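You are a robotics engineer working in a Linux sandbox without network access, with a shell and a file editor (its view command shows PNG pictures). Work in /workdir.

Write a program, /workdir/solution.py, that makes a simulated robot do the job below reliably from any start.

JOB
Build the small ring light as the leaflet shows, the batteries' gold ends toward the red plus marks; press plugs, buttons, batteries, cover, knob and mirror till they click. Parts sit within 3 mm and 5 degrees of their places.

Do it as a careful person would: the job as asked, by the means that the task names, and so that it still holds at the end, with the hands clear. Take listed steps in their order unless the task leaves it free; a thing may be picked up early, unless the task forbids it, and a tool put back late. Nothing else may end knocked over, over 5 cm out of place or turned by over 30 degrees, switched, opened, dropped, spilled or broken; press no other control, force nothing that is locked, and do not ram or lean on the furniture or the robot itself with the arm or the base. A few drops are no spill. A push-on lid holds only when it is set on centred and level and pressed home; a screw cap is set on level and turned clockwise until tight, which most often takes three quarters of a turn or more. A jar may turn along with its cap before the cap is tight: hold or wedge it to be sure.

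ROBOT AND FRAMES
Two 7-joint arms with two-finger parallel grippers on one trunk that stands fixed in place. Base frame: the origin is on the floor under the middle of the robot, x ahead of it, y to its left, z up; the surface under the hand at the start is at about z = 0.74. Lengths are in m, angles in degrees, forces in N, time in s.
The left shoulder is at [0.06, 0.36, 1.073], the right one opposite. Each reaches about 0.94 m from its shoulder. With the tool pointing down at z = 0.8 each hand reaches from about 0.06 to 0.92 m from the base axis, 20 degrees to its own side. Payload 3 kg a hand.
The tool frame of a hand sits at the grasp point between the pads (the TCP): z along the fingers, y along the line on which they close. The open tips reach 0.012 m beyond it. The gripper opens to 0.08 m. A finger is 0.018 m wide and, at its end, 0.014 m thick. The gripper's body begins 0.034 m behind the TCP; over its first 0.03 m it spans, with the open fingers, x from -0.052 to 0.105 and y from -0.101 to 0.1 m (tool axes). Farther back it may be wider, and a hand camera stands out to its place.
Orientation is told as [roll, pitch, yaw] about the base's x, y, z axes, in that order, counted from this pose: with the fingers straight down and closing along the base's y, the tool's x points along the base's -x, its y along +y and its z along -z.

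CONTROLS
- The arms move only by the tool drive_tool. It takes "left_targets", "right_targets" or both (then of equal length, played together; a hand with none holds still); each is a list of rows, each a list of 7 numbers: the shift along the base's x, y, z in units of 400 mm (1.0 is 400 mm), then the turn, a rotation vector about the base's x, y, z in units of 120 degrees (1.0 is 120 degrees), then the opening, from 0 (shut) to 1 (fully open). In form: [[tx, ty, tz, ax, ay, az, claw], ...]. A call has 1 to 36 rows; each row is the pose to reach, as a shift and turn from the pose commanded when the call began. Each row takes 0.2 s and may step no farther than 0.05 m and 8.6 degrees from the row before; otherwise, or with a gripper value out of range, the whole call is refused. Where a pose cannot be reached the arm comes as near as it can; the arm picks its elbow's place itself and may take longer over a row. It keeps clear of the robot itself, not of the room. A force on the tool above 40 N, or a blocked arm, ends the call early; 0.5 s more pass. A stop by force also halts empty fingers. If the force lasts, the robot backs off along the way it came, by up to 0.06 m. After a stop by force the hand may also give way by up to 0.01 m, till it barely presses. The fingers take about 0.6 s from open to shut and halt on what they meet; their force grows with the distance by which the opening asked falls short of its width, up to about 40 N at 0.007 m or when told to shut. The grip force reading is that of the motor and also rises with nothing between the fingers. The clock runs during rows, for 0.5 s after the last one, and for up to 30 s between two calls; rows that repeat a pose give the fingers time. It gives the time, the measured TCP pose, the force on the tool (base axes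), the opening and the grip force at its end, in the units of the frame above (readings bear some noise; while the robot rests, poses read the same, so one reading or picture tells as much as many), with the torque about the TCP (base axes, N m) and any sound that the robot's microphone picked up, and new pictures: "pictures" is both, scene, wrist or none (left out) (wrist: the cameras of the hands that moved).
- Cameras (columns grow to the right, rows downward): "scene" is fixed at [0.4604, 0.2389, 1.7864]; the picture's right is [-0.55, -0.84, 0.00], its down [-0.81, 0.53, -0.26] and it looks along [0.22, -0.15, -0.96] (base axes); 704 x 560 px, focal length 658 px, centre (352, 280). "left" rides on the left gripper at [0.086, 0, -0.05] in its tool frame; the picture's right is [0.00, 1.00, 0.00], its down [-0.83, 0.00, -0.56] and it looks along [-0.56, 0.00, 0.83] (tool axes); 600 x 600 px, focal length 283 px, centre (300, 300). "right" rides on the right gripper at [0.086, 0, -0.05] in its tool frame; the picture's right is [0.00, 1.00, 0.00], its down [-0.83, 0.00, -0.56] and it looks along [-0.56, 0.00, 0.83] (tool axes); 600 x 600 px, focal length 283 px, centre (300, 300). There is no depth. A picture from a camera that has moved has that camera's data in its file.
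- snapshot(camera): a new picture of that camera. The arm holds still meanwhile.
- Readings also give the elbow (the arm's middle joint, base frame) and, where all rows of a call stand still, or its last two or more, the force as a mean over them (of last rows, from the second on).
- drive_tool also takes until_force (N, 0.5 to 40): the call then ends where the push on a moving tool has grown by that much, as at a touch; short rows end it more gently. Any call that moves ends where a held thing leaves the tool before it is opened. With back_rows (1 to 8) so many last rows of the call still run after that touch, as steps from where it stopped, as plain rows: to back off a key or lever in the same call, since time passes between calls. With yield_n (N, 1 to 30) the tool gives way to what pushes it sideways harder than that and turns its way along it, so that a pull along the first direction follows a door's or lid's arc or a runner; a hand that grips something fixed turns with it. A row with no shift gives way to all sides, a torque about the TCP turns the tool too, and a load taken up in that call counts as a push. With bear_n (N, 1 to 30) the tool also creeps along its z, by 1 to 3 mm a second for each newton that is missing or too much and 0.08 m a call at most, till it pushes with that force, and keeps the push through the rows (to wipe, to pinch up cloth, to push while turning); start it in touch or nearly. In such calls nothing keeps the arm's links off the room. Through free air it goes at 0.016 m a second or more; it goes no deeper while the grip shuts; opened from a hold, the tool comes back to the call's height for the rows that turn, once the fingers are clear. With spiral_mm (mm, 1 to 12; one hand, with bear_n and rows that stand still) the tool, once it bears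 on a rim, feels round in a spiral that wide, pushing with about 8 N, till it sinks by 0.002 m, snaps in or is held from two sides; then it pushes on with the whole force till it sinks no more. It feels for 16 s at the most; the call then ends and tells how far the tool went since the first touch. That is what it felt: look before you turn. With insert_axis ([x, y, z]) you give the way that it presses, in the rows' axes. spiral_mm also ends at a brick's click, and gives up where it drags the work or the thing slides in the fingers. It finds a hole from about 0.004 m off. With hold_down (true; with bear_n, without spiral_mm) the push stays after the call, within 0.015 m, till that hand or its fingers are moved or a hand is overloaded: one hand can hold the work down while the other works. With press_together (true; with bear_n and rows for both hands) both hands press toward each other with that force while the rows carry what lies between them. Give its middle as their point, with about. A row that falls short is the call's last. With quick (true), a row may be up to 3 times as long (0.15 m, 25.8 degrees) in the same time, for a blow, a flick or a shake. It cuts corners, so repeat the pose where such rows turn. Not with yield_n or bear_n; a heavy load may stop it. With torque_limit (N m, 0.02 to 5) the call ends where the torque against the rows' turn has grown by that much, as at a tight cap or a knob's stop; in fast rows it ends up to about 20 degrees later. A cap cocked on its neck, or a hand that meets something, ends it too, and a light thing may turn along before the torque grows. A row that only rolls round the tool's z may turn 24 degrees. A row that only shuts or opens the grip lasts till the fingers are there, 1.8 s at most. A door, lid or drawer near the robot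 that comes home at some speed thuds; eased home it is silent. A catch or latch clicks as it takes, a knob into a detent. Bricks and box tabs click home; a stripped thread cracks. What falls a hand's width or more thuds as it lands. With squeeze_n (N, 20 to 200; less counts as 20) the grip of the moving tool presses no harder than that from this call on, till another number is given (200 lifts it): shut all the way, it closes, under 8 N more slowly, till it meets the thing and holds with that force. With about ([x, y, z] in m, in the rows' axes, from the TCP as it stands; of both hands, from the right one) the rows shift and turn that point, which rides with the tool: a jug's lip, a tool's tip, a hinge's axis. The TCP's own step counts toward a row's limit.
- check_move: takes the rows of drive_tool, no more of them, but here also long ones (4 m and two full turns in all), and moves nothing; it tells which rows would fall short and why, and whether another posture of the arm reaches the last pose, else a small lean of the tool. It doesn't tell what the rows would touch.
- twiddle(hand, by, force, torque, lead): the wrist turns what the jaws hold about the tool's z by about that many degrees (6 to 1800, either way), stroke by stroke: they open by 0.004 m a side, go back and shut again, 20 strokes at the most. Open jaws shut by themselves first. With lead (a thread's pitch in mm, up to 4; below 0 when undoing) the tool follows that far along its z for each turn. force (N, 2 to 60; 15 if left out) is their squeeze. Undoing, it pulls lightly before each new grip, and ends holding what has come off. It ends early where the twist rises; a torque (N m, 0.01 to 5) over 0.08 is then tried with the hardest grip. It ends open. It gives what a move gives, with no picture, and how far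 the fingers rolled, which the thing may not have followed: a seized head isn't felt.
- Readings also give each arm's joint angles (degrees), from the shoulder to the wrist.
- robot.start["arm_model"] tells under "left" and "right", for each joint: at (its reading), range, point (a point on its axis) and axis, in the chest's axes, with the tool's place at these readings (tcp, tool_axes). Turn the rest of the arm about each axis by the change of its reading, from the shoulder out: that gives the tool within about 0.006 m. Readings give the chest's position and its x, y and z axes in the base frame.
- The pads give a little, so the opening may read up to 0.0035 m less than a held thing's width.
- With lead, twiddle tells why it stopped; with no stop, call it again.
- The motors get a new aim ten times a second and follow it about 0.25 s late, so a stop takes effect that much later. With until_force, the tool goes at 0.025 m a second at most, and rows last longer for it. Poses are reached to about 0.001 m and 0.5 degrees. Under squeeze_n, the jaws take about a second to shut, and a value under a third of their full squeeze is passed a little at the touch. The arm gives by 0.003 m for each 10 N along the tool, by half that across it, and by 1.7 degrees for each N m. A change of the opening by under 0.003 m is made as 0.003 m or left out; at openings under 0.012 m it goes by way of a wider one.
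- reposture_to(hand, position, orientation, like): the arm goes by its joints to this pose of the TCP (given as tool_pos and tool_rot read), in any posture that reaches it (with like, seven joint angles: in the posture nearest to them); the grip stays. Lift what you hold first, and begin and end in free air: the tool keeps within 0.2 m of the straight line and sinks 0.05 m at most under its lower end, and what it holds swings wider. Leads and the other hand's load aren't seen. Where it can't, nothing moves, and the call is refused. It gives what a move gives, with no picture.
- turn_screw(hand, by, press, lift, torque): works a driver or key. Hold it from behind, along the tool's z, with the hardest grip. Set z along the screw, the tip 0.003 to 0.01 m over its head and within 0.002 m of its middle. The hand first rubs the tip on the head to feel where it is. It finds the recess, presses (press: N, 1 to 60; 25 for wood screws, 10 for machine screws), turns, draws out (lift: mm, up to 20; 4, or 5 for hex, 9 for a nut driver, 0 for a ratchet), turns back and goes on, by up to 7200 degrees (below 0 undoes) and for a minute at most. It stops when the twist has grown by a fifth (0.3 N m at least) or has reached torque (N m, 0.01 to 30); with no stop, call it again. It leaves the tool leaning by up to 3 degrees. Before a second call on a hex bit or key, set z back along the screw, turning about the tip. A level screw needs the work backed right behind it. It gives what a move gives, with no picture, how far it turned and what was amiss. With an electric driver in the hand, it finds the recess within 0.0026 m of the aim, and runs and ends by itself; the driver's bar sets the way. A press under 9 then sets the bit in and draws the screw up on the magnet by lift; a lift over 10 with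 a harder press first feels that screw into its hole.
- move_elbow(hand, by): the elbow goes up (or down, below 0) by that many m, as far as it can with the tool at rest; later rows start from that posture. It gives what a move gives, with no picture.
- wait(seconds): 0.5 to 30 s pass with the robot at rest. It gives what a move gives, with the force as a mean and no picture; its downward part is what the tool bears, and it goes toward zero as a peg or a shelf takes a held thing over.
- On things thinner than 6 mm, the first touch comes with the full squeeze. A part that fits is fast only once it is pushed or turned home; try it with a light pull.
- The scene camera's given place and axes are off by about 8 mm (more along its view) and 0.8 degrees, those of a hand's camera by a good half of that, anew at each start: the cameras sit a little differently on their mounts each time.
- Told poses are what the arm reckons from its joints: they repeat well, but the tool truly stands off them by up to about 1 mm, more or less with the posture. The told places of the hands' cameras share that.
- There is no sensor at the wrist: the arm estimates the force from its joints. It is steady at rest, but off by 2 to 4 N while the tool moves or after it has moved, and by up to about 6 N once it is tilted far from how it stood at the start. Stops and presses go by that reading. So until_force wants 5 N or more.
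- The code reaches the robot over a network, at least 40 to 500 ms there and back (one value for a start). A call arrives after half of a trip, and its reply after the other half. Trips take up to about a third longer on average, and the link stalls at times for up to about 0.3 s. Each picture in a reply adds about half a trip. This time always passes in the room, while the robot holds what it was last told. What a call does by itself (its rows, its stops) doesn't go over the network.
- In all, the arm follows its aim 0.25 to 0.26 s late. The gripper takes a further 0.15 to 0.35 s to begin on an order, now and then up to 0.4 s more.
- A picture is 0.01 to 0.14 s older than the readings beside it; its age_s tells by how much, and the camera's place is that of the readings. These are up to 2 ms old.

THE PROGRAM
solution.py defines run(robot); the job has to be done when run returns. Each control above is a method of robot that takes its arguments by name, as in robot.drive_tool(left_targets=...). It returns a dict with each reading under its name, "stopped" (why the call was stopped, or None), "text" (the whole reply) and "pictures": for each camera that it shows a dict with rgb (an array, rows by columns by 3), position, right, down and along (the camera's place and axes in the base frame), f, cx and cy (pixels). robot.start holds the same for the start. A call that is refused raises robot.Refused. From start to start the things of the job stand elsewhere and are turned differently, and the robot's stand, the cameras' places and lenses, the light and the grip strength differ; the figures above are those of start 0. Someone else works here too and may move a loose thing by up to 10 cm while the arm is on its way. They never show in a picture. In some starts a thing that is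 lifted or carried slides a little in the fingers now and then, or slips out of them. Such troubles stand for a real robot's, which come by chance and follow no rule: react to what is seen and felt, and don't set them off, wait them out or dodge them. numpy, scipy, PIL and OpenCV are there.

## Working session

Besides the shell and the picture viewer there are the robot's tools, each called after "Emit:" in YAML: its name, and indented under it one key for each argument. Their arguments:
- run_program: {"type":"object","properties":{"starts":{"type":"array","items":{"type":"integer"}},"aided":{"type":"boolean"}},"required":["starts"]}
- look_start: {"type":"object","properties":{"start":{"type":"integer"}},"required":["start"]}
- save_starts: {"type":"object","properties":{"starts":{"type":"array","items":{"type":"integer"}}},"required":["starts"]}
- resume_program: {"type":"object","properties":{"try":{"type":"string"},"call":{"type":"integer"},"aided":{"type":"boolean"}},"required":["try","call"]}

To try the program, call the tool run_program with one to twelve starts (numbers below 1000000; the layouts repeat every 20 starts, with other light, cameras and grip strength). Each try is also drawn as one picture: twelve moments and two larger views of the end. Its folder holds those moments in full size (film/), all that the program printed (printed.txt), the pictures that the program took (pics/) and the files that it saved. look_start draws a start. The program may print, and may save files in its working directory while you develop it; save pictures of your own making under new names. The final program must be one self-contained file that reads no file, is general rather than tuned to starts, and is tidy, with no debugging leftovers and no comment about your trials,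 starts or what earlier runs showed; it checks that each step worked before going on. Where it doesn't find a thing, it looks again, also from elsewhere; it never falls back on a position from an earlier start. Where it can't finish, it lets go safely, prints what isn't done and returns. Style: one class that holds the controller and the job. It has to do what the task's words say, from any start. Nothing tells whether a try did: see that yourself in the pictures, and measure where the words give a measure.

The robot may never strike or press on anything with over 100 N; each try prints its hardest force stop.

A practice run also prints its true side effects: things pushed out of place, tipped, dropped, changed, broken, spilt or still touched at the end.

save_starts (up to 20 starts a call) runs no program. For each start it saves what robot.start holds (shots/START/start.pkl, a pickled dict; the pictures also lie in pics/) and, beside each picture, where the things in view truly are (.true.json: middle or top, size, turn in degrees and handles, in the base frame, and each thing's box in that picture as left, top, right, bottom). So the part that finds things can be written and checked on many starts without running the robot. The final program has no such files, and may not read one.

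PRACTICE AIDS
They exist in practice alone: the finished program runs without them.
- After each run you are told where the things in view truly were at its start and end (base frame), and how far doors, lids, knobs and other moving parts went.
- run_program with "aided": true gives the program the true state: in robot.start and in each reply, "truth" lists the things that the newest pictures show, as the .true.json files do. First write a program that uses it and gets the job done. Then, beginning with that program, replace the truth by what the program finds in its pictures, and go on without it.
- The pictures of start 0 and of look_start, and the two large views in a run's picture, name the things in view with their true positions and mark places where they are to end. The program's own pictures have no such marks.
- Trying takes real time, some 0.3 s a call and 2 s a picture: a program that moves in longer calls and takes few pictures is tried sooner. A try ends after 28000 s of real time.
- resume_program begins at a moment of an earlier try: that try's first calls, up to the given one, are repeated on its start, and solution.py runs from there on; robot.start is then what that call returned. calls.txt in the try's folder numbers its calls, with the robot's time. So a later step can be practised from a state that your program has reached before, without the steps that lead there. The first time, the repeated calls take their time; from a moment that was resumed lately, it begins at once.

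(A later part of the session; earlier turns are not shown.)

```bash
cd /workdir; cat src/p1_shapes.py src/p2_see.py
```

```text
"""Builds the small ring light from the parts on the two trays.

Lengths are in mm and angles in degrees. Poses are 4 x 4 matrices in the base frame. Things are
described as lists of convex pieces, each with a colour; they are found by matching these models
against the pictures of the hand cameras.
"""
from types import SimpleNamespace as Record

import cv2
import numpy as np
from scipy.optimize import linear_sum_assignment
from scipy.spatial.transform import Rotation


def pose(x=0.0, y=0.0, z=0.0, yaw=0.0, pitch=0.0, roll=0.0):
    matrix = np.eye(4)
    matrix[:3, :3] = Rotation.from_euler("ZYX", [yaw, pitch, roll], degrees=True).as_matrix()
    matrix[:3, 3] = x, y, z
    return matrix


def moved(frame, points):
    return np.asarray(points, float) @ frame[:3, :3].T + frame[:3, 3]


def nudged(frame, step, axes=np.eye(3)):
    """The frame, shifted and turned in place by six numbers that count along the given axes."""
    result = frame.copy()
    result[:3, 3] += axes @ step[:3]
    result[:3, :3] = Rotation.from_rotvec(axes @ step[3:], degrees=True).as_matrix() @ frame[:3, :3]
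    return result


def heading(frame):
    return np.degrees(np.arctan2(-frame[0, 1], frame[1, 1]))


def slant(frame):
    return np.degrees(np.arccos(np.clip(frame[2, 2], -1, 1)))


def wrapped(angle, period=360.0):
    return (angle + period / 2) % period - period / 2


def polar(radius, angle):
    return np.stack([radius * np.cos(np.radians(angle)), radius * np.sin(np.radians(angle))], -1)


def prism(corners, low, high):
    return np.array([(x, y, z) for z in (low, high) for x, y in corners], float)


def box(x0, x1, y0, y1, low, high):
    return prism([(x0, y0), (x1, y0), (x1, y1), (x0, y1)], low, high)


def disc(radius, low, high, at=(0, 0), sides=36):
    return prism(polar(radius, np.arange(sides) * 360 / sides) + at, low, high)


def arc(inner, outer, half_angle, low, high):
    cuts = np.linspace(-half_angle, half_angle, int(half_angle / 2.5) + 1)
    return [prism(np.r_[polar(inner, pair), polar(outer, pair[::-1])], low, high) for pair in zip(cuts, cuts[1:])]


def coloured(colour, pieces):
    return [(colour, piece) for piece in pieces]


def housing_shape():
    """Origin on the table under the ring's middle; the handle points along -x."""
    sides, posts = (1, -1), (0, 120, 240)
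    plate = [box(-175.6, -82.2, -36.5, 36.5, 1.3, 5), box(-100, -78, -30, 30, 1.3, 4.5)]
    marks = [box(x - a, x + a, -8 - b, -8 + b, 5, 5.7) for x in (-103, -121)
             for a, b in ((4.4, 1.1), (1.1, 4.4))]
    ring = arc(50, 82, 180, 1.3, 5) + arc(50, 51.8, 180, 1.3, 11.4) + arc(80.2, 82, 180, 1.3, 11.4)
    spokes = [moved(pose(yaw=a), box(0, 50.5, -4.7, 4.7, 1.3, 7.2)) for a in posts]
    hub = [disc(14, 1.3, 10.8), disc(3.5, 1.3, 19.3, sides=12)]
    walls = [wall * (1, side, 1) for side in sides for wall in (
        box(-133, -91, 26.5, 29.3, 1.3, 25.2), box(-133, -130, 12.5, 29.3, 1.3, 25.2),
        box(-94, -91, 12.5, 29.3, 1.3, 25.2))]
    pins = [np.r_[disc(4, 15, 24.9, polar(66, a), 16), disc(2.7, 15, 26.6, polar(66, a), 16)]
            for a in posts]
    return (coloured("black", plate) + coloured("red", marks) + coloured("black", ring + spokes + hub)
            + [("steel", disc(7.9, 9.3, 9.4, (-156, 0))), (None, disc(3.3, 9.4, 17.5, (-156, 0), 12))]
            + coloured("black", walls) + coloured("gold", pins))


def part_shapes():
    """Origins lie under the middle of each part; curved parts bulge along +x."""
    bow = lambda inner, outer, low, high: [piece - (66, 0, 0) for piece in arc(inner, outer, 55.5, low, high)]
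    lamps = [moved(pose(-66, yaw=side * angle), box(r - 2.05, r + 2.05, -2.15, 2.15, 3.8, 3.9))
             for r in (60, 72) for side in (1, -1) for angle in range(11, 44, 8)]
    rod = lambda y0, y1: disc(7.1, y0, y1, (0, 7.2))[:, [0, 2, 1]]
    slab = lambda inset, low, high: np.concatenate(
        [disc(2.8, low, high, (i * (20.9 - inset), j * (29.3 - inset)), 12)
         for i in (1, -1) for j in (1, -1)])
    return {
        "board": coloured("green", bow(53.2, 78.4, 0, 3)) + coloured("yellow", lamps)
        + [("black", box(-6, 6, -8, 8, 3, 10))],
        "plug": [("red", disc(8.2, 1.5, 8.7)), ("hole", disc(4.3, 8.6, 8.7))],
        "diffuser": coloured("shade", bow(53.5, 54.8, 0, 12.2) + bow(77.2, 78.5, 0, 12.2))
        + coloured("white", map(np.vstack, zip(bow(53.5, 78.5, 11.2, 12.2), bow(55.1, 77.3, 12.2, 13.2)))),
        "button": [("tan", np.r_[disc(10.85, 0, 8.3), disc(9.85, 8.3, 9.7)])],
        "battery": [("gold", rod(-24.2, -9.3)), ("blue", rod(-9.3, 24.5))],
        "mirror": [("tan", np.r_[disc(24.7, 0.2, 9.5, sides=60), disc(24.3, 9.5, 10, sides=60)]),
                   ("glass", disc(22.7, 9.5, 9.6, sides=60))],
        "knob": [("pink", np.r_[disc(10.6, 0, 12), disc(9.9, 12, 13.2)])],
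        "cover": [("grey", np.r_[slab(0.1, 0, 8), slab(0.7, 8, 9)])],
    }


def underside_shapes():
    """What shows on a part only when it is seen from below."""
    hole = lambda radius: [("hole", disc(radius, -0.6, 0))]
    return {"plug": [("gold", disc(8.2, 0, 1.5))] + hole(4.3), "button": hole(4.5), "mirror": hole(4.3),
            "knob": hole(4), "cover": [("shade", box(-21.6, 21.6, -30, 30, -0.6, 0))]}


def pad_shape(gap):
    """The two dark finger pads, in the hand's frame."""
    g = gap / 2
    pad = np.r_[box(-9.56, 9.56, g, g + 8.97, -9.69, 4.67), box(-6.54, 6.54, g, g + 8.97, -12, -9.69)]
    return [(colour, piece * (1, side, 1)) for side in (1, -1)
            for colour, piece in (("pad", pad), (None, box(-9, 9, g - 2.5, g + 0.5, -10, 6)))]


def hand_shape(gap):
    """What the hand may hide in its own camera's picture, in the hand's frame."""
    g = gap / 2
    finger = (box(-10, 10, g - 0.5, g + 15, -12, 9.5),
              np.r_[box(-10, 10, g + 5, g + 16, 8, 9), box(-11.5, 11.5, g + 12, g + 26, 25, 30)],
              box(-12, 12, g + 5, g + 28, 26, 42))
    return coloured(None, [piece * (1, side, 1) for side in (1, -1) for piece in finger]
                    + [box(-24, 24, -100, 100, 34, 60)])


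def round_the_ring(first, height):
    return [pose(yaw=first + turn) @ pose(66, 0, height) for turn in (0, 120, 240)]


def facts(colours, low, high, period, grip, gap, release, seats=(), turn=360, snug=0, stand=0):
    """What is known about a kind of thing.

    colours, low, high: the colours of its outline, and the heights of its near and far edges
    period: the turn after which it looks the same, 0 if it is round
    grip: the hand's frame while it holds the thing; gap: the opening that is read then
    release: the opening that lets it go in its seat
    seats: its places on the housing; turn: the step between the ways it may be put there
    snug: the depth over which it has to be pressed till it clicks
    stand: the height of its rest on the tray
    """
    return Record(**locals())


PARTS = {  # in the order of the leaflet
    "board": facts(["green"], 0, 3, 360, pose(z=16.5), 15, 22, round_the_ring(60, 4.8), stand=8),
    "plug": facts(["red"], 1.6, 8.6, 0, pose(z=15.5), 15.8, 22.5, round_the_ring(0, 7.2), 180, 8.5),
    "diffuser": facts(["white"], 0, 12.6, 360, pose(-0.9, 0, 18.5, 90), 24.8, 33, round_the_ring(60, 7.1)),
    "button": facts(["tan"], 0, 9, 0, pose(z=15.3), 21.1, 29, round_the_ring(0, 20.9), 30, 1.5),
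    "battery": facts(["gold", "blue"], 4.4, 10, 360, pose(z=17, yaw=90), 13.2, 18.5,
                     [pose(-103, 0, 9.6), pose(-121, 0, 9.6)], snug=6, stand=3.7),
    "mirror": facts(["tan"], 0, 9.5, 0, pose(z=15.2), 49.1, 57, [pose(0, 0, 11.3)], 30, 2),
    "knob": facts(["pink"], 0, 12.5, 0, pose(z=17), 20.2, 28, [pose(-156, 0, 10)], 180, 1.5),
    "cover": facts(["grey"], 0, 8.5, 180, pose(z=14.8), 63.3, 73, [pose(-112, 0, 19)], 180, 2.5),
}
THINGS = dict(PARTS, housing=facts(["black"], 1, 9, 360, pose(66, 0, 14.8, 90), 34.3, 44))
SHAPES = dict(part_shapes(), housing=housing_shape())
UNDERSIDES = underside_shapes()

# For each colour, the mix of red, green and blue that drops when one steps off it.
CONTRAST = {"black": (-1, -1, -1), "pad": (-1, -1, -1), "hole": (-1, -1, -1), "steel": (1, 1, 1),
            "white": (1, 1, 1), "green": (-1, 1, 0), "yellow": (1, 0, 0), "red": (1, -1, 0),
            "pink": (1, -1, 0), "tan": (1, -1, 0), "glass": (-1, 1, 0), "gold": (1, 0, -1),
            "blue": (-1, 0, 1), "grey": (0, 0, 0), "shade": (0, 0, 0)}

# For each colour, the least and the most of log(red/green), log(blue/green) and log(brightness),
# all against the table top.
TINTS = {"black": ((-2, -2, -6), (2, 2, -1.3)), "green": ((-3, -3, -3), (-0.45, -0.15, 1)),
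         "red": ((0.7, -3, -3), (4, 0.05, 1)), "pink": ((0.3, 0.08, -2), (0.95, 0.4, 1)),
         "tan": ((0.1, -0.6, -1.5), (0.5, -0.1, 0.3)), "gold": ((0, -4, -2), (0.6, -0.55, 1)),
         "blue": ((-3, 0.3, -2.5), (0.1, 3, 1)), "grey": ((-0.1, -0.05, -1.3), (0.05, 0.12, 0)),
         "white": ((-0.11, -0.08, -0.9), (0.04, 0.1, 1)), "tray": ((-0.3, -0.1, -1.2), (-0.15, 0.05, 0.3)),
         "rim": ((-1, -0.5, -3), (-0.13, 0.05, 0.3)),
         "table": ((-0.05, -0.08, -1.1), (0.07, 0.06, 0.4))}

# The camera on a hand. A hand's frame is level when its fingers point down; they close along y.
LENS = np.eye(4)
LENS[:3] = [[0, 0.8274, 0.5616, -86], [1, 0, 0, 0], [0, 0.5616, -0.8274, 50]]
GAMMA = 2.2
BODY = np.array([(x, y, 34) for x in np.linspace(-105, 52, 12) for y in np.linspace(-101, 101, 15)])

SIDES = {"left": 1, "right": -1}
SHOULDERS = {hand: np.array([60, 360 * side, 1073]) for hand, side in SIDES.items()}
PARKED = {hand: pose(410, 340 * side, 1020) for hand, side in SIDES.items()}
PARKED_JOINTS = [3, -30, 0, 153, 0, 57, 3]
TABLE, TRAY_FLOOR, TRAY_RIM, LEAFLET_SLOPE = 740, 3.6, 14, 3
HOUSING_TOP = 29  # a part that is this high above the table touches nothing on the housing
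MARGIN = 9  # how much wider than a part the fingers open to take it
PATIENCE = 16  # how many steps may pass without a seat being filled
CARRY = 62  # the height above the table at which a hand travels
REACH = 785  # how far from its shoulder a level hand works

# Charts of the table are arrays with one entry for each point of this grid.
CELL = 2
GRID = np.stack(np.mgrid[200:1200:CELL, -800:800:CELL], -1).astype(float)


def likeness(tint, colour):
    least, most = np.array(TINTS[colour], np.float32)
    excess = np.maximum(np.maximum(least - tint[..., :3], tint[..., :3] - most), 0) / (0.04, 0.04, 0.2)
    return np.exp(-(excess ** 2).sum(-1)).astype(np.float32)


def cells(points):
    index = np.round((points[..., :2] - GRID[0, 0]) / CELL).astype(int)
    return tuple(np.clip(index[..., i], 0, GRID.shape[i] - 1) for i in (0, 1))


def stamp(chart, points, value):
    """Fills the convex hull of some points on a chart of the table."""
    cv2.fillConvexPoly(chart, cv2.convexHull(np.transpose(cells(points)[::-1]).astype(np.int32)), value)


def depth_in(mask):
    """How far each point of a chart lies inside a mask."""
    return cv2.distanceTransform(mask.astype(np.uint8), cv2.DIST_L2, 5) * CELL


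def wide_part(mask, width):
    """What is left of a mask without the bits that are narrower along y than a width."""
    return cv2.morphologyEx(mask.astype(np.uint8), cv2.MORPH_OPEN, np.ones((1, width // CELL | 1))) > 0


def corners_of(shape):
    return np.concatenate([piece for _, piece in shape])


def height_of(kind):
    return corners_of(SHAPES[kind])[:, 2].max()


def finger_points(gap):
    """Points on the underside of the fingers, in the hand's frame."""
    return np.array([(x, side * (gap / 2 + y), -12) for side in (1, -1) for x in (-9, -3, 3, 9)
                     for y in (0, 3, 6, 9, 11.5, 14)])


def bearing(hand, point):
    x, y = point[:2] - SHOULDERS[hand][:2]
    return np.degrees(np.arctan2(y, x))


def coordinates(hand, frame):
    """A hand's frame as six numbers, the yaw counted within the range of the wrist."""
    yaw, pitch, roll = Rotation.from_matrix(frame[:3, :3]).as_euler("ZYX", degrees=True)
    middle = bearing(hand, frame[:3, 3]) - 45 * SIDES[hand]
    return np.r_[frame[:3, 3], middle + wrapped(yaw - middle), pitch, roll]


def path(hand, start, goal):
    """Frames that lead along a straight line, in steps that the arm takes as rows."""
    first, last = coordinates(hand, start), coordinates(hand, goal)
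    steps = int(max(np.linalg.norm((last - first)[:3]) / 45, abs(last - first)[3:].sum() / 7.5)) + 1
    return [pose(*numbers) for numbers in np.linspace(first, last, steps + 1)[1:]]


def at_height(frame, height):
    return pose(z=height - frame[2, 3]) @ frame


class RingLightBuilder:
    """Drives the robot and does the job. A step that goes amiss raises RuntimeError and is tried anew."""

    def __init__(self, robot):
        self.robot, self.reply = robot, robot.start
        self.aim = {hand: self.measured(hand) for hand in SIDES}
        self.opening = {hand: 80 for hand in SIDES}
        self.mount = {"left": LENS, "right": LENS, "above": pose(roll=180)}
        self.white = {}
        self.table = TABLE
        self.ground = np.full(GRID.shape[:2], -1, np.float32)  # the height of free, flat ground, else -1
        self.fixed = np.zeros(GRID.shape[:2], np.float32)  # the height of tray rims and of the leaflet
        self.housing = None
        self.first_heading = None  # that of the housing, once the table has been surveyed
        self.seats = [Record(kind=kind, pose=seat, filled=False) for kind in PARTS for seat in PARTS[kind].seats]
        self.loose = []
        self.held = None
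        self.last_seen = {}
        self.failed_grasps = []

    # ---------------------------------------------------------------- matching shapes to pictures

    def make_view(self, hand, reply):
        picture = reply["pictures"][hand]
        u, _, v = np.linalg.svd(np.transpose([picture["right"], picture["down"], picture["along"]]))
        tool = np.eye(4)
        tool[:3, :3] = u @ v @ LENS[:3, :3].T
        tool[:3, 3] = np.multiply(reply[hand + "_tool_pos"], 1000)
        rgb = np.asarray(picture["rgb"], np.float32)
        return Record(hand=hand, tool=tool, gap=reply[hand + "_finger_gap"] * 1000, f=picture["f"],
                      centre=np.array([picture["cx"], picture["cy"]]) - 0.5,
                      rgb=cv2.GaussianBlur(rgb, (0, 0), 0.6),
                      light=cv2.GaussianBlur((rgb / 255) ** GAMMA, (0, 0), 0.6))

    def sees_underside(self, view, frame):
        return (np.linalg.inv(frame) @ view.tool @ self.mount[view.hand])[2, 3] < 0

    def project(self, view, points):
        """Pixels and depths of points."""
        camera = view.tool @ self.mount[view.hand]
        local = (points - camera[:3, 3]) @ camera[:3, :3]
        depth = local[..., 2]
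        return local[..., :2] / np.maximum(depth, 1)[..., None] * view.f + view.centre, depth

    def outline(self, view, shape, frame, hiders):
        """Points on the visible colour borders of a shape, with their pixels, normals and colours."""
        corners = corners_of(shape)
        pixels, depth = self.project(view, moved(frame, corners))
        size = np.array(view.rgb.shape[1::-1])
        low, high = np.clip(pixels.min(0) - 8, 0, size), np.clip(pixels.max(0) + 8, 0, size)
        labels = np.zeros(((high - low) * 3 + 4).astype(int)[::-1], np.uint8)
        colours = sorted({colour for colour, _ in shape if colour})
        borders, up = [np.zeros((0, 3), int)], -1 if self.sees_underside(view, frame) else 1

        def paint(pieces, uv, distance, own):
            """Paints the pieces layer by layer toward the camera, and each layer from far to near."""
            ends = np.cumsum([len(piece) for _, piece in pieces])
            spans = [slice(end - len(piece), end) for (_, piece), end in zip(pieces, ends)]
            layers = [(round((up * piece[:, 2]).max()), -distance[span].mean(), span, colour)
                      for (colour, piece), span in zip(pieces, spans)]
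            for _, _, span, colour in sorted(layers, key=lambda layer: layer[:2]):
                if distance[span].min() > 5:
                    hull = cv2.convexHull(uv[span].astype(np.float32), returnPoints=False)[:, 0] + span.start
                    label = colours.index(colour) + 1 if own and colour else 255
                    cv2.fillConvexPoly(labels, np.round((uv[hull] - low) * 48).astype(np.int32), label, 8, 4)
                    if label < 255:
                        borders.append(np.c_[hull, np.roll(hull, -1), np.full(len(hull), label)])

        paint(shape, pixels, depth, True)
        for pieces, place in hiders:
            paint(pieces, *self.project(view, moved(place, corners_of(pieces))), False)
        a, b, label = np.concatenate(borders).T
        length = np.linalg.norm(pixels[b] - pixels[a], axis=1)
        ends = np.r_[0, np.cumsum(length)]
        along = np.arange(1, ends[-1], 2.0)
        i = np.searchsorted(ends, along) - 1
        a, b, label, share = a[i], b[i], label[i], (along - ends[i]) / length[i]
        tangent = (pixels[b] - pixels[a]) / length[i, None]
        spot, normal = pixels[a] + (pixels[b] - pixels[a]) * share[:, None], tangent[:, ::-1] * (1, -1)

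        def beside(offset):
            cell = np.round((spot + normal * offset - low) * 3).astype(int)
            cell = np.clip(cell, 0, np.array(labels.shape[::-1]) - 1)
            return labels[cell[:, 1], cell[:, 0]]

        outside = beside(0.6)
        keep = (((spot > 6) & (spot < size - 7)).all(1) & (beside(-0.6) == label) & (beside(-1.8) == label)
                & (outside != label) & (outside != 255) & (beside(2.5) == outside) & (beside(4) != 255))
        share = (share * depth[a] / (share * depth[a] + (1 - share) * depth[b]))[:, None]
        points = corners[a] * (1 - share) + corners[b] * share
        colours = np.array(colours)[label - 1]
        keep &= (colours != "black") | (points[:, 2] > 2.5)  # lower edges blend into their own shadow
        return points[keep], spot[keep], normal[keep], colours[keep]

    def match(self, view, shape, frame, hiders, reach):
        """Looks across the shape's outline for the picture's edges, up to reach pixels away."""
        points, spot, normal, colours = self.outline(view, shape, frame, hiders)
        if len(points) == 0:
            return Record(view=view, points=points, pixels=spot, normal=normal, expected=0)
        steps = np.arange(-reach - 2, reach + 2.01, 0.25)
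        grid = (spot[:, None] + normal[:, None] * steps[:, None]).astype(np.float32)
        mix = np.array([CONTRAST[colour] for colour in colours], np.float32)
        mix /= np.maximum(np.linalg.norm(mix, axis=1, keepdims=True), 1)

        def drop(image):
            profile = cv2.remap(image, grid[..., 0], grid[..., 1], cv2.INTER_CUBIC, borderMode=cv2.BORDER_REPLICATE)
            return profile[:, :-6] - profile[:, 6:]

        change, sharp = drop(view.rgb) * self.white[view.hand][1] / self.white[view.hand], drop(view.light)
        strength = np.where(mix.any(1)[:, None], np.einsum("nsc,nc->ns", change, mix), np.linalg.norm(change, axis=2))
        steps, rows = steps[3:-3], np.arange(len(points))
        best = np.argmax(strength * np.exp(-0.22 * (steps / reach) ** 2) * (abs(steps) <= reach), 1)
        strong = strength[rows, best] > 4
        sharp = np.einsum("nsc,nc->ns", sharp, sharp[rows, best])  # along the step in colour that is really there
        for _ in range(6):
            best = np.clip(best + np.argmax([sharp[rows, best + k] for k in (-1, 0, 1)], 0) - 1, 1, len(steps) - 2)
        before, peak, after = (sharp[rows, best + k] for k in (-1, 0, 1))
        found = strong & (peak >= before) & (peak >= after)
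        offset = steps[best] + 0.125 * (before - after) / np.minimum(before - 2 * peak + after, -1e-9)
        return Record(view=view, points=points[found], pixels=(spot + normal * offset[:, None])[found],
                      normal=normal[found], expected=len(points))

    def misfit(self, match, frame):
        return ((self.project(match.view, moved(frame, match.points))[0] - match.pixels) * match.normal).sum(1)

    @staticmethod
    def solve(errors, guess, spread, scale):
        """Robust least squares for numbers that are expected to lie within their spread of zero."""
        for _ in range(3):
            error = errors(guess)
            slope = np.stack([(errors(guess + step) - error) * 100 for step in np.eye(len(guess)) / 100], 1)
            weighted = slope.T / (1 + (error / scale) ** 2) / (12 * scale ** 2)
            guess = guess - np.linalg.solve(weighted @ slope + np.diag(spread ** -2),
                                            weighted @ error + guess * spread ** -2)
        return guess

    def shape_of(self, kind):
        """The model of a thing; that of the housing comes with the parts that are in it."""
        shape = list(SHAPES[kind])
        for seat in self.seats:
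            if kind == "housing" and seat.filled:
                exact = seat.kind in ("button", "mirror", "knob")
                shape += [(colour if exact else None, moved(seat.pose, piece)) for colour, piece in SHAPES[seat.kind]]
        return shape

    def fit(self, views, kind, frame, spread, reaches, hiders=(), axes=np.eye(3), step=np.zeros(6)):
        """Refines a thing's pose; support is the share of its outline that the pictures confirm."""
        shapes = [self.shape_of(kind) + UNDERSIDES.get(kind, []) * int(self.sees_underside(view, frame))
                  for view in views]
        spread = np.maximum(np.multiply(spread, (1, 1, 1, 1, 1, THINGS[kind].period > 0)), 1e-3)
        for reach in reaches:
            matches = [self.match(view, shape, nudged(frame, step, axes), [*hiders, (hand_shape(view.gap), view.tool)],
                                  reach) for view, shape in zip(views, shapes)]
            errors = lambda x: np.concatenate([self.misfit(m, nudged(frame, x, axes)) for m in matches])
            step = self.solve(errors, step, spread, reach / 3)
        confirmed, expected = np.sum(abs(errors(step)) < 0.9), max(sum(m.expected for m in matches), 30)
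        return Record(kind=kind, pose=nudged(frame, step, axes), step=step, support=confirmed / expected,
                      evidence=confirmed - expected / 2)

    def refit(self, views, kind, frame, wide, narrow, starts=(np.zeros(6),), **options):
        """Fits a thing that may have shifted; where it clearly has not, its known pose keeps its weight."""
        best = self.fit(views, kind, frame, narrow, (5, 3, 2, 1.5), **options)
        for start in starts:
            if best.support > 0.82:
                break
            rough = self.fit(views, kind, frame, wide, (9, 5, 3, 2), step=np.array(start, float), **options).step
            spread = np.where(abs(rough) > 2.5 * np.maximum(narrow, (0, 0, 0.6, 1, 1, 0.6)), wide, narrow)
            trial = self.fit(views, kind, frame, spread, (3, 2, 1.5), step=rough * (spread > 0.5), **options)
            if trial.support > best.support + 0.04:
                best = trial
        return best

    def rough_mount(self, hand, views):
        """Shifts a camera on its hand till the dark finger pads fit, which are the same in all its pictures."""
        view, self.mount[hand] = views[0], LENS
        brightness = cv2.GaussianBlur(np.max([view.rgb[..., 1] for view in views], 0), (0, 0), 1)
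        points, _, normal, _ = self.outline(view, pad_shape(view.gap), view.tool, [])
        shifts = np.mgrid[-10:11, -10:11, -28:29].reshape(3, -1).T @ LENS[:3, :3].T
        pixels = self.project(view, moved(view.tool, points[::3] - shifts[:, None]))[0]
        outer, inner = (cv2.remap(brightness, (pixels + side * normal[::3]).astype(np.float32), None, cv2.INTER_LINEAR,
                                  borderMode=cv2.BORDER_REPLICATE) for side in (2, -2))
        contrast = np.clip(np.log((outer + 9) / (inner + 9)), 0, 1).sum(1)
        self.mount[hand] = pose(*shifts[np.argmax(contrast)]) @ LENS

    def adjust_mount(self, hand, views, housing):
        """Finds just how a camera sits on its hand from pictures of the housing and the finger pads."""
        spread = np.array([8, 8, 8, 1, 1, 1, 20, 20, 2, 1e-3, 1e-3, 5])
        numbers = np.r_[(self.mount[hand] - LENS)[:3, 3], np.zeros(9)]

        def placed(x):
            self.mount[hand] = nudged(LENS, x[:6])
            return nudged(housing, x[6:])

        def errors(x):
            frame = placed(x)
            return np.concatenate([self.misfit(m, frame) for m in matches]
                                  + [self.misfit(m, m.view.tool) for m in pads])

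        for reach in (14, 9, 9, 6, 4, 3, 2, 1.5):
            frame = placed(numbers)
            matches = [self.match(v, SHAPES["housing"], frame, [(hand_shape(v.gap), v.tool)], reach) for v in views]
            pads = [self.match(v, pad_shape(v.gap), v.tool, [], min(reach, 4)) for v in views]
            numbers = self.solve(errors, numbers, spread, reach / 3)
        frame = placed(numbers)
        return frame, min(np.sum(abs(self.misfit(m, frame)) < 0.9) / max(m.expected, 20) for m in matches)
```

```bash
cd /workdir; cat src/p3_find.py src/p4_move.py
```

```text
    # ---------------------------------------------------------------- searching pictures

    def take_white(self, view):
        """Takes the colour of the table top, the brightest of the wide plain surfaces, as white."""
        rgb = view.rgb[::4, ::4].reshape(-1, 3) + 1
        red, blue = np.log(rgb[:, [0, 2]] / rgb[:, [1]]).T
        plain = rgb[(abs(red - 0.08) < 0.12) & (abs(blue + 0.1) < 0.1)]
        self.white[view.hand] = np.median(plain[plain[:, 1] >= np.median(plain[:, 1])], 0)

    def tints(self, view):
        """Returns a function that reads the tint and the roughness of the picture at points in the room."""
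        level = np.log((view.rgb + 4) / (self.white[view.hand] + 4)).astype(np.float32)
        rough = np.hypot(*np.gradient(cv2.GaussianBlur(level[..., 1], (0, 0), 0.8)))
        image = np.dstack([level[..., 0] - level[..., 1], level[..., 2] - level[..., 1], level.max(2), rough])
        for _, piece in hand_shape(view.gap):
            hull = cv2.convexHull(self.project(view, moved(view.tool, piece))[0].astype(np.int32))
            cv2.fillConvexPoly(image, hull, (9, 9, 9, 9))

        def read(spots, height):
            points = np.dstack([spots, np.broadcast_to(height, spots.shape[:2])])
            return cv2.remap(image, self.project(view, points)[0].astype(np.float32), None, cv2.INTER_LINEAR,
                             borderValue=(9, 9, 9, 9))
        return read

    def rim_of(self, kind):
        """Some points on the outline of a thing seen from above, with their directions and colours."""
        view = Record(hand="above", tool=pose(z=1e4), f=2e4, centre=np.array([400, 400]), rgb=np.empty((800, 800)))
        points, _, normal, colours = self.outline(view, SHAPES[kind], np.eye(4), [])
        on_rim = np.isin(colours, THINGS[kind].colours)
        points, normal, colours = points[on_rim], normal[on_rim] * (1, -1), colours[on_rim]
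        lever = np.c_[normal, (points[:, 0] * normal[:, 1] - points[:, 1] * normal[:, 0]) * (THINGS[kind].period > 0)]
        weight = np.cumsum(np.sum(lever @ np.linalg.pinv(lever.T @ lever) * lever, 1))  # ends and corners tell most
        chosen = np.searchsorted(weight, (np.arange(64) + 0.5) / 64 * weight[-1])
        return points[chosen], np.degrees(np.arctan2(normal[chosen, 1], normal[chosen, 0])), colours[chosen]

    def guesses(self, view, kind, around, radius):
        """Yields the poses within a square round a point at which a thing's outline shows, best first."""
        thing, (points, directions, colours), read = THINGS[kind], self.rim_of(kind), self.tints(view)
        half, margin = int(radius / CELL), int(np.linalg.norm(points[:, :2], axis=1).max() / CELL) + 2
        span = slice(-half - margin, half + margin + 1)
        spots = around[:2] + CELL * np.stack(np.mgrid[span, span], -1)
        camera = (view.tool @ self.mount[view.hand])[:3, 3]
        away = spots - camera[:2]
        aside = np.clip(np.hypot(np.linalg.norm(away, axis=2), camera[2] - around[2]) / 150, 1.5, 4)[..., None]
        evidence = {}
        for sector in range(16):
            normal = polar(1, sector * 22.5)
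            height = around[2] + np.where(away @ normal > 0, thing.high, thing.low)
            inner, outer = read(spots - aside * normal, height), read(spots + aside * normal, height)
            contrast = np.clip(np.linalg.norm((inner - outer)[..., :3] * (2, 2, 1), axis=2) / 0.2 - 0.2, 0, 1)
            for colour in thing.colours:
                edges = likeness(inner, colour) * contrast * (outer[..., 3] < 1)
                evidence[colour, sector] = cv2.dilate(edges.astype(np.float32), np.ones((3, 3))) * 0.8 + edges * 0.2
        size = 2 * half + 1
        best, best_yaw = np.zeros((2, size, size), np.float32)
        for yaw in range(0, max(thing.period, 1), 5):
            shifts = np.round(moved(pose(yaw=yaw), points)[:, :2] / CELL).astype(int) + margin
            sectors = np.round((directions + yaw) / 22.5).astype(int) % 16
            score = np.zeros_like(best)
            for (i, j), sector, colour in zip(shifts, sectors, colours):
                score += evidence[colour, sector][i:i + size, j:j + size]
            best_yaw[score > best] = yaw
            best = np.maximum(best, score)
        for _ in range(8):
            i, j = np.unravel_index(np.argmax(best), best.shape)
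            if best[i, j] < 0.45 * len(points):
                return
            yield pose(*spots[i + margin, j + margin], around[2], best_yaw[i, j]), best[i, j] / len(points)
            cv2.circle(best, (int(j), int(i)), 7, 0, -1)

    def find(self, view, kind, around, radius, known=()):
        """The things of a kind that a picture shows round a point, apart from known ones; best first."""
        found = []
        for guess, score in self.guesses(view, kind, around, radius):
            if any(self.covers(view, other, guess[:3, 3]) for other in [*known, *found]):
                continue
            thing = self.fit([view], kind, guess, (4, 4, 3 if kind == "housing" else 0.7, 0, 0, 4), (4, 2.5, 1.5))
            sight = (view.tool @ self.mount[view.hand] - guess)[:3, 3]
            thing.merit, thing.sight = score + thing.support, sight / sight[2]
            if thing.merit > 1.3 and (score > 0.72 or kind == "housing"):
                found.append(thing)
        return sorted(found, key=lambda thing: -thing.merit)

    def covers(self, view, thing, point):
        """Whether a point falls on a thing in a picture."""
        pixel = tuple(self.project(view, point + (0, 0, 3))[0])
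        hulls = [cv2.convexHull(self.project(view, moved(thing.pose, piece))[0].astype(np.float32))
                 for _, piece in SHAPES[thing.kind]]
        return any(cv2.pointPolygonTest(hull, pixel, True) > -4 for hull in hulls)

    def note_parts(self, view, kinds, around, radius):
        """Adds the loose parts that a picture shows round a point to those that are known."""
        for kind in kinds:
            missing = len(self.open_seats(kind)) - sum(part.kind == kind for part in self.loose)
            seated = [Record(kind=seat.kind, pose=self.housing @ seat.pose) for seat in self.seats if seat.filled]
            if missing > 0:
                middle = np.r_[around[:2], self.table + TRAY_FLOOR + PARTS[kind].stand]
                found = self.find(view, kind, middle, radius, self.loose + seated)
                self.loose += [part for part in found if self.fixed[cells(part.pose[:3, 3])] <= TRAY_RIM][:missing]

    def find_trays(self, views):
        """The trays' outlines as rectangles, each from the first of the pictures that shows all of it."""
        trays = []
        for view in views:
            green = depth_in(likeness(self.tints(view)(GRID, self.table + TRAY_RIM), "rim") > 0.5) > 3
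            count, labels = cv2.connectedComponents(green.astype(np.uint8))
            for label in np.nonzero(np.bincount(labels.ravel(), green.ravel(), count) > 5000)[0]:
                middle, size, turn = cv2.minAreaRect(GRID[labels == label].astype(np.float32))
                new = all(np.linalg.norm(np.subtract(middle, other[0])) > 150 for other in trays)
                if new and 250 < min(size) and max(size) < 300 and np.linalg.norm(middle - self.housing[:2, 3]) < 500:
                    trays.append((middle, np.add(size, 4), turn))
        return trays

    def chart_table(self, views):
        """Charts the free table top, the trays, and the leaflet that leans behind them."""
        def rectangle(tray, extra):
            return cv2.boxPoints((tray[0], tray[1] + 2 * extra, tray[2]))

        trays = self.find_trays(views)
        plain, green = np.zeros((2, *GRID.shape[:2]), np.uint8)
        for view in views:
            tint = self.tints(view)(GRID, self.table)
            plain |= depth_in((likeness(tint, "table") > 0.5) & (tint[..., 3] < 0.05)) > 2
            green |= likeness(tint, "tray") > 0.5
        for tray in trays:
            stamp(plain, rectangle(tray, 30), 1)
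        stamp(plain, moved(self.housing, np.r_[disc(104, 0, 0), box(-197, 0, -60, 60, 0, 0)]), 1)
        _, labels = cv2.connectedComponents((depth_in(plain) > 10).astype(np.uint8))
        top = depth_in(labels != labels[cells(self.housing[:3, 3])]) <= 10
        beyond = GRID[..., 0] > moved(self.housing, (-46, 0, 0))[0]
        behind = wide_part(~wide_part(~np.maximum.accumulate(beyond & ~top), 30), 80)
        self.fixed = np.cumsum(behind, 0, np.float32) * CELL * LEAFLET_SLOPE
        self.ground = np.where(wide_part(top, 300) & ~behind, 0, -1).astype(np.float32)
        for tray in trays:
            stamp(self.fixed, rectangle(tray, 0), TRAY_RIM)
            stamp(self.fixed, rectangle(tray, -4), TRAY_FLOOR)
            stamp(self.ground, rectangle(tray, 0), -1)
        self.ground[(self.fixed == np.float32(TRAY_FLOOR)) & (green > 0)] = TRAY_FLOOR

    # ---------------------------------------------------------------- moving

    def measured(self, hand):
        return pose(*np.multiply(self.reply[hand + "_tool_pos"], 1000), *self.reply[hand + "_tool_rot"][::-1])

    def gap(self, hand):
        return self.reply[hand + "_finger_gap"] * 1000

    def force(self, hand):
        return np.array(self.reply[hand + "_ft_force"])

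    def move(self, hand, goal, opening=None, rest=0, **options):
        """Moves a hand along a straight line and keeps it there for some more rows."""
        if opening is not None:
            self.opening[hand] = min(opening, 80)
        frames = path(hand, self.aim[hand], goal) + [goal] * rest
        while frames:
            start, leg, frames = self.aim[hand], frames[:22], frames[22:]
            rows = [[*(frame - start)[:3, 3] / 400,
                     *Rotation.from_matrix(frame[:3, :3] @ start[:3, :3].T).as_rotvec(degrees=True) / 120,
                     self.opening[hand] / 80] for frame in leg]
            self.reply = self.robot.drive_tool(**{hand + "_targets": np.array(rows).tolist()}, **options)
            if self.reply["stopped"] or "out of reach" in self.reply["text"]:
                self.aim[hand] = self.measured(hand)
                raise RuntimeError(f"the {hand} hand did not arrive: {self.reply['stopped'] or 'out of reach'}")
            self.aim[hand] = leg[-1]

    def settle(self, hand, goal):
        """Takes out what is left between a hand and its goal."""
        self.aim[hand] = self.measured(hand)
        self.move(hand, goal, rest=1)

    def rise(self, hand):
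        if self.aim[hand][2, 3] < self.table + CARRY - 5:
            self.move(hand, at_height(self.aim[hand], self.table + CARRY))

    def park(self, hand):
        """Draws a hand back, with the elbow straight above the arm and so clear of any wall."""
        if np.linalg.norm(self.aim[hand] - PARKED[hand]) < 3:
            return
        self.rise(hand)
        self.move(hand, at_height(pose(-30) @ self.aim[hand], max(self.aim[hand][2, 3], self.table + 170)))
        try:
            self.reply = self.robot.reposture_to(hand=hand, position=(PARKED[hand][:3, 3] / 1000).tolist(),
                                                 orientation=[0, 0, 0], like=PARKED_JOINTS)
            self.aim[hand] = self.measured(hand)
        except self.robot.Refused:
            self.sweep(hand, PARKED[hand], 80)

    def swivel(self, hand):
        """How far an elbow stands out to the side of its arm."""
        elbow = np.multiply(self.reply[hand + "_elbow"], 1000) - SHOULDERS[hand]
        return abs(elbow[:2] @ polar(1, bearing(hand, self.aim[hand][:3, 3]) + 90))

    def sweep(self, hand, goal, opening):
        """Moves through the air, drawing back on the way where the leaflet is near."""
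        if min(self.headroom(frame) for frame in path(hand, self.aim[hand], goal)) < 5:
            for via in (self.aim[hand], goal):
                self.move(hand, pose(-70) @ via)
        self.move(hand, goal, opening, rest=1)

    def travel(self, hand, goal, opening=None):
        """Brings a hand to a place above the things, with the other one out of the way."""
        if self.headroom(goal) < 5:
            raise RuntimeError("the leaflet is in the way")
        for other in SIDES:
            if other != hand:
                self.park(other)
        if self.swivel(hand) > 65 and not self.held:
            self.park(hand)
        self.rise(hand)
        self.sweep(hand, goal, opening)

    def look(self, hand):
        self.move(hand, self.aim[hand], pictures="wrist")
        return self.make_view(hand, self.reply)

    def look_at(self, hand, point, height, turn=0):
        """Takes a picture of a point on the table, with the hand at a given height and turned aside."""
        yaw, shoulder = bearing(hand, point) + turn, SHOULDERS[hand][:2]
        arm = point[:2] - polar(0.6 * height - 56, yaw) - shoulder
        spot = shoulder + arm * min(1, (REACH - 15) / np.linalg.norm(arm))
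        self.travel(hand, pose(*spot, self.table + height, yaw), None if self.held else 80)
        return self.look(hand)

    def lower(self, hand, goal, start, snug=0, most=5):
        """Feels its way down from a height above the goal; only the last, snug part may take force.

        Returns whether it clicked, and how far above the goal the hand stopped.
        """
        self.move(hand, pose(z=start + 2) @ goal, rest=1)
        self.settle(hand, pose(z=start) @ goal)
        idle, clicked = self.force(hand), False
        while True:
            push, off = self.force(hand) - idle, (self.measured(hand) - goal)[:3, 3]
            if clicked or off[2] < -2.5 or push[2] > (most if off[2] < snug + 1.5 else 6):
                break
            clicked = "snap" in str(self.reply.get("heard"))
            aside = 0.08 * push[:2] if push[2] > 3 else -0.5 * off[:2]
            down = 3 if push[2] < 2 and off[2] > snug + 5 else 1.5
            self.move(hand, pose(*aside, -down) @ self.aim[hand], rest=1)
        clicked = clicked or "snap" in str(self.reply.get("heard"))
        self.move(hand, at_height(self.aim[hand], self.measured(hand)[2, 3]))
        return clicked, off[2]

    # ---------------------------------------------------------------- planning

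    def open_seats(self, kind=None):
        return [seat for seat in self.seats if not seat.filled and kind in (None, seat.kind)]

    def headroom(self, frame):
        """How far the gripper's body stays above the leaflet and the trays."""
        points = moved(frame, BODY)
        return np.min(points[:, 2] - self.table - self.fixed[cells(points)])

    def heights(self, leaving_out=None):
        """A chart of how high things stand on the table, without the thing at a given pose."""
        things = [thing for thing in [*self.loose, Record(kind="housing", pose=self.housing)]
                  if thing.pose is not leaving_out]
        pieces = [moved(thing.pose, piece) for thing in things for _, piece in self.shape_of(thing.kind)]
        chart = np.zeros_like(self.fixed)
        for piece in sorted(pieces, key=lambda piece: piece[:, 2].max()):
            stamp(chart, piece, piece[:, 2].max() - self.table)
        return np.maximum(chart, self.fixed)

    def finger_room(self, kind, frame):
        """A chart of the distance to whatever is in the way of fingertips that take a thing at a pose."""
        return depth_in(self.heights(frame) < (frame @ THINGS[kind].grip)[2, 3] - 12.5 - self.table)

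    def effort(self, hand, frame, gap=0, room=None):
        """How awkward a frame is for a hand; infinite where it can't be there."""
        arm = moved(frame, (0, 0, 207)) - SHOULDERS[hand]
        along = arm @ frame[:3, 2]
        span = np.hypot(along, np.sqrt(arm @ arm - along ** 2) - 88)
        turn = wrapped(heading(frame) - bearing(hand, frame[:3, 3]) + 45 * SIDES[hand])
        if span > (706 if room is None else 710) or abs(turn) > 155 or self.headroom(frame) < 8:
            return np.inf
        cost = abs(turn - 45 * SIDES[hand]) / 90 + max(span - 690, 0) / 10 + max(-SIDES[hand] * frame[1, 3], 0) / 100
        if room is not None:
            clear = room[cells(moved(frame, finger_points(gap)))]
            cost += max(5 - clear.min(), 0) + 3 * np.sum(clear == 0)
            cost += 25 * sum(np.linalg.norm((frame - other)[:3, 3]) < 8 and abs(frame[:3, 1] @ other[:3, 1]) > 0.95
                             for other in self.failed_grasps)
        return cost

    def way_to_take(self, hand, part, grip, room):
        """The least effort for taking a part with a grip, and the part's pose that goes with it."""
        known = THINGS[part.kind]
        poses = [part.pose @ pose(yaw=turn) for turn in range(0, 360, known.period or 15)]
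        return min(((self.effort(hand, lying @ grip, known.gap + 2, room), lying) for lying in poses),
                   key=lambda way: way[0])

    def way_to_seat(self, hand, seat, grip, housing=None):
        """The least effort for filling a seat with a grip, and the part's pose on the housing."""
        housing = self.housing if housing is None else housing
        poses = [seat.pose @ pose(yaw=turn) for turn in range(0, 360, PARTS[seat.kind].turn)]
        return min(((self.effort(hand, housing @ seated @ grip), seated) for seated in poses), key=lambda way: way[0])

    @staticmethod
    def grips(kind, makeshift=False):
        """Ways to hold a part. Makeshift ones reach farther, but serve only to bring it nearer."""
        grip = PARTS[kind].grip
        grips = [grip, grip @ pose(yaw=180)] if PARTS[kind].period == 360 else [grip]
        if not makeshift:
            return grips
        if kind == "diffuser":
            return [pose(-66) @ pose(yaw=turn) @ pose(66) @ grip for grip in grips for turn in (22, -22, 45, -45)]
        lift = 0.09 if kind == "board" else -0.04  # a leaning finger has to stay above a board's lamps
        return [grip @ pose(z=lift * lean, pitch=-lean) for grip in grips for lean in (7, 14)]

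    def direct_effort(self, part, seat, room):
        return min(self.way_to_take(hand, part, grip, room)[0] + self.way_to_seat(hand, seat, grip)[0]
                   for hand in SIDES for grip in self.grips(part.kind))

    def plan(self, kind):
        """Chooses the next part and its seat, and the hand and the grip to take it with."""
        seats, parts = self.open_seats(kind), [part for part in self.loose if part.kind == kind]
        rooms = [self.finger_room(kind, part.pose) for part in parts]
        costs = np.minimum([[self.direct_effort(part, seat, room) for seat in seats]
                            for part, room in zip(parts, rooms)], 1000)
        i, j = min(zip(*linear_sum_assignment(costs)), key=lambda pair: costs[pair])
        part, seat, plans = parts[i], seats[j], []
        for makeshift in (False, True):
            for hand in SIDES:
                for grip in self.grips(kind, makeshift):
                    cost, lying = self.way_to_take(hand, part, grip, rooms[i])
                    onward = 40 if makeshift else min(self.way_to_seat(hand, seat, grip)[0], 30)
                    plans.append(Record(cost=cost + onward, part=part, seat=seat, hand=hand, grip=grip,
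                                        lying=lying, makeshift=makeshift))
        best = min(plans, key=lambda plan: plan.cost)
        if best.cost == np.inf:
            raise RuntimeError(f"no hand reaches the {kind}")
        return best

    def free_spot(self, held):
        """A pose on free ground for the held part, from which a hand can take it on to its seat."""
        kind = held.seat.kind
        room = depth_in((self.ground >= 0) & (self.heights() < self.ground + 1))
        spots, outline = GRID[::5, ::5][room[::5, ::5] > 12], corners_of(SHAPES[kind])
        outline = np.r_[outline, (outline + np.roll(outline, 1, 0)) / 2, [(0, 0, 0)]]
        stretch = np.max([np.linalg.norm(spots - SHOULDERS[hand][:2], axis=1) for hand in SIDES
                          if hand == held.hand or min(self.way_to_seat(hand, held.seat, grip)[0]
                                                      for grip in self.grips(kind)) < np.inf], 0)
        choices = []
        for yaw in range(0, PARTS[kind].period or 180, 30):
            clear = room[cells(spots[:, None] + moved(pose(yaw=yaw), outline)[:, :2])].min(1)
            penalty = np.maximum(stretch - 700, 0) / 20 + np.maximum(26 - clear, 0) / 3 + stretch / 1000
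            choices += [(penalty[i], *spots[i], yaw) for i in np.argsort(np.where(clear > 6, penalty, np.inf))[:8]
                        if clear[i] > 6]
        best, least = None, np.inf
        for penalty, x, y, yaw in choices:
            part = Record(kind=kind, pose=pose(x, y, self.table + self.ground[cells(np.array([x, y]))], yaw))
            cost, lying = self.way_to_take(held.hand, part, held.grip, room)
            cost += penalty
            if cost < least:
                cost += min(self.direct_effort(part, held.seat, room), 500)
            if cost < least:
                best, least = lying, cost
        if best is None:
            raise RuntimeError(f"there is no free spot for the {kind}")
        return best

    def better_place(self):
        """The pose of the housing that brings its open seats best within reach, with little sliding."""
        shifts = np.mgrid[-200:41:10, -150:151:10].reshape(2, -1).T
        turns = np.unique([0] + [turn for turn in (-24, -12, 12, 24)
                                 if abs(wrapped(heading(self.housing) + turn - self.first_heading)) < 26])
        slides = np.array([(*shift, turn) for turn in turns for shift in shifts])

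        def spots(points, share=1):
            x, y = (np.asarray(points) @ self.housing[:3, :3].T)[:, :2].T
            angle = np.degrees(np.arctan2(y, x)) + share * slides[:, 2:]
            return polar(np.hypot(x, y), angle) + self.housing[:2, 3] + share * slides[:, None, :2]

        moving = slides.any(1)
        cost = 60 * moving + np.linalg.norm(slides * (1, 1, 2), axis=1)
        handle = np.array([(x, y, 0) for x in (-176, -145, -115) for y in (-37, 37)])
        for ground, radius, wanted in ((self.heights(self.housing) < 1, 100, 8), (self.ground == 0, 82, 4)):
            room, outline = depth_in(ground), np.r_[disc(radius, 0, 0)[:36], handle]
            wanted = np.minimum(room[cells(moved(self.housing, outline))] - 2, wanted)
            for share in (0.25, 0.5, 0.75, 1):
                cost[(room[cells(spots(outline, share))] < wanted).any(1)] = np.inf
        for seat in self.open_seats():
            near, direct = np.zeros((2, len(slides)), bool)
            for shoulder in SHOULDERS.values():
                within = np.linalg.norm(spots([seat.pose[:3, 3]])[:, 0] - shoulder[:2], axis=1) < REACH - 10 * moving
                near |= within
                direct |= within & all(np.linalg.norm(part.pose[:2, 3] - shoulder[:2]) < REACH + 50
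                                       for part in self.loose if part.kind == seat.kind)
            cost += 50 * ~direct + 1000 * ~near
        seats = self.open_seats(self.open_seats()[0].kind)
        for x, y, turn in slides[np.argsort(cost)[:min(np.isfinite(cost).sum(), 500)]]:
            housing = pose(x, y) @ self.housing @ pose(yaw=turn)
            if all(any(self.way_to_seat(hand, seat, grip, housing)[0] < np.inf
                       for hand in SIDES for grip in self.grips(seat.kind)) for seat in seats):
                return housing
        return self.housing
```

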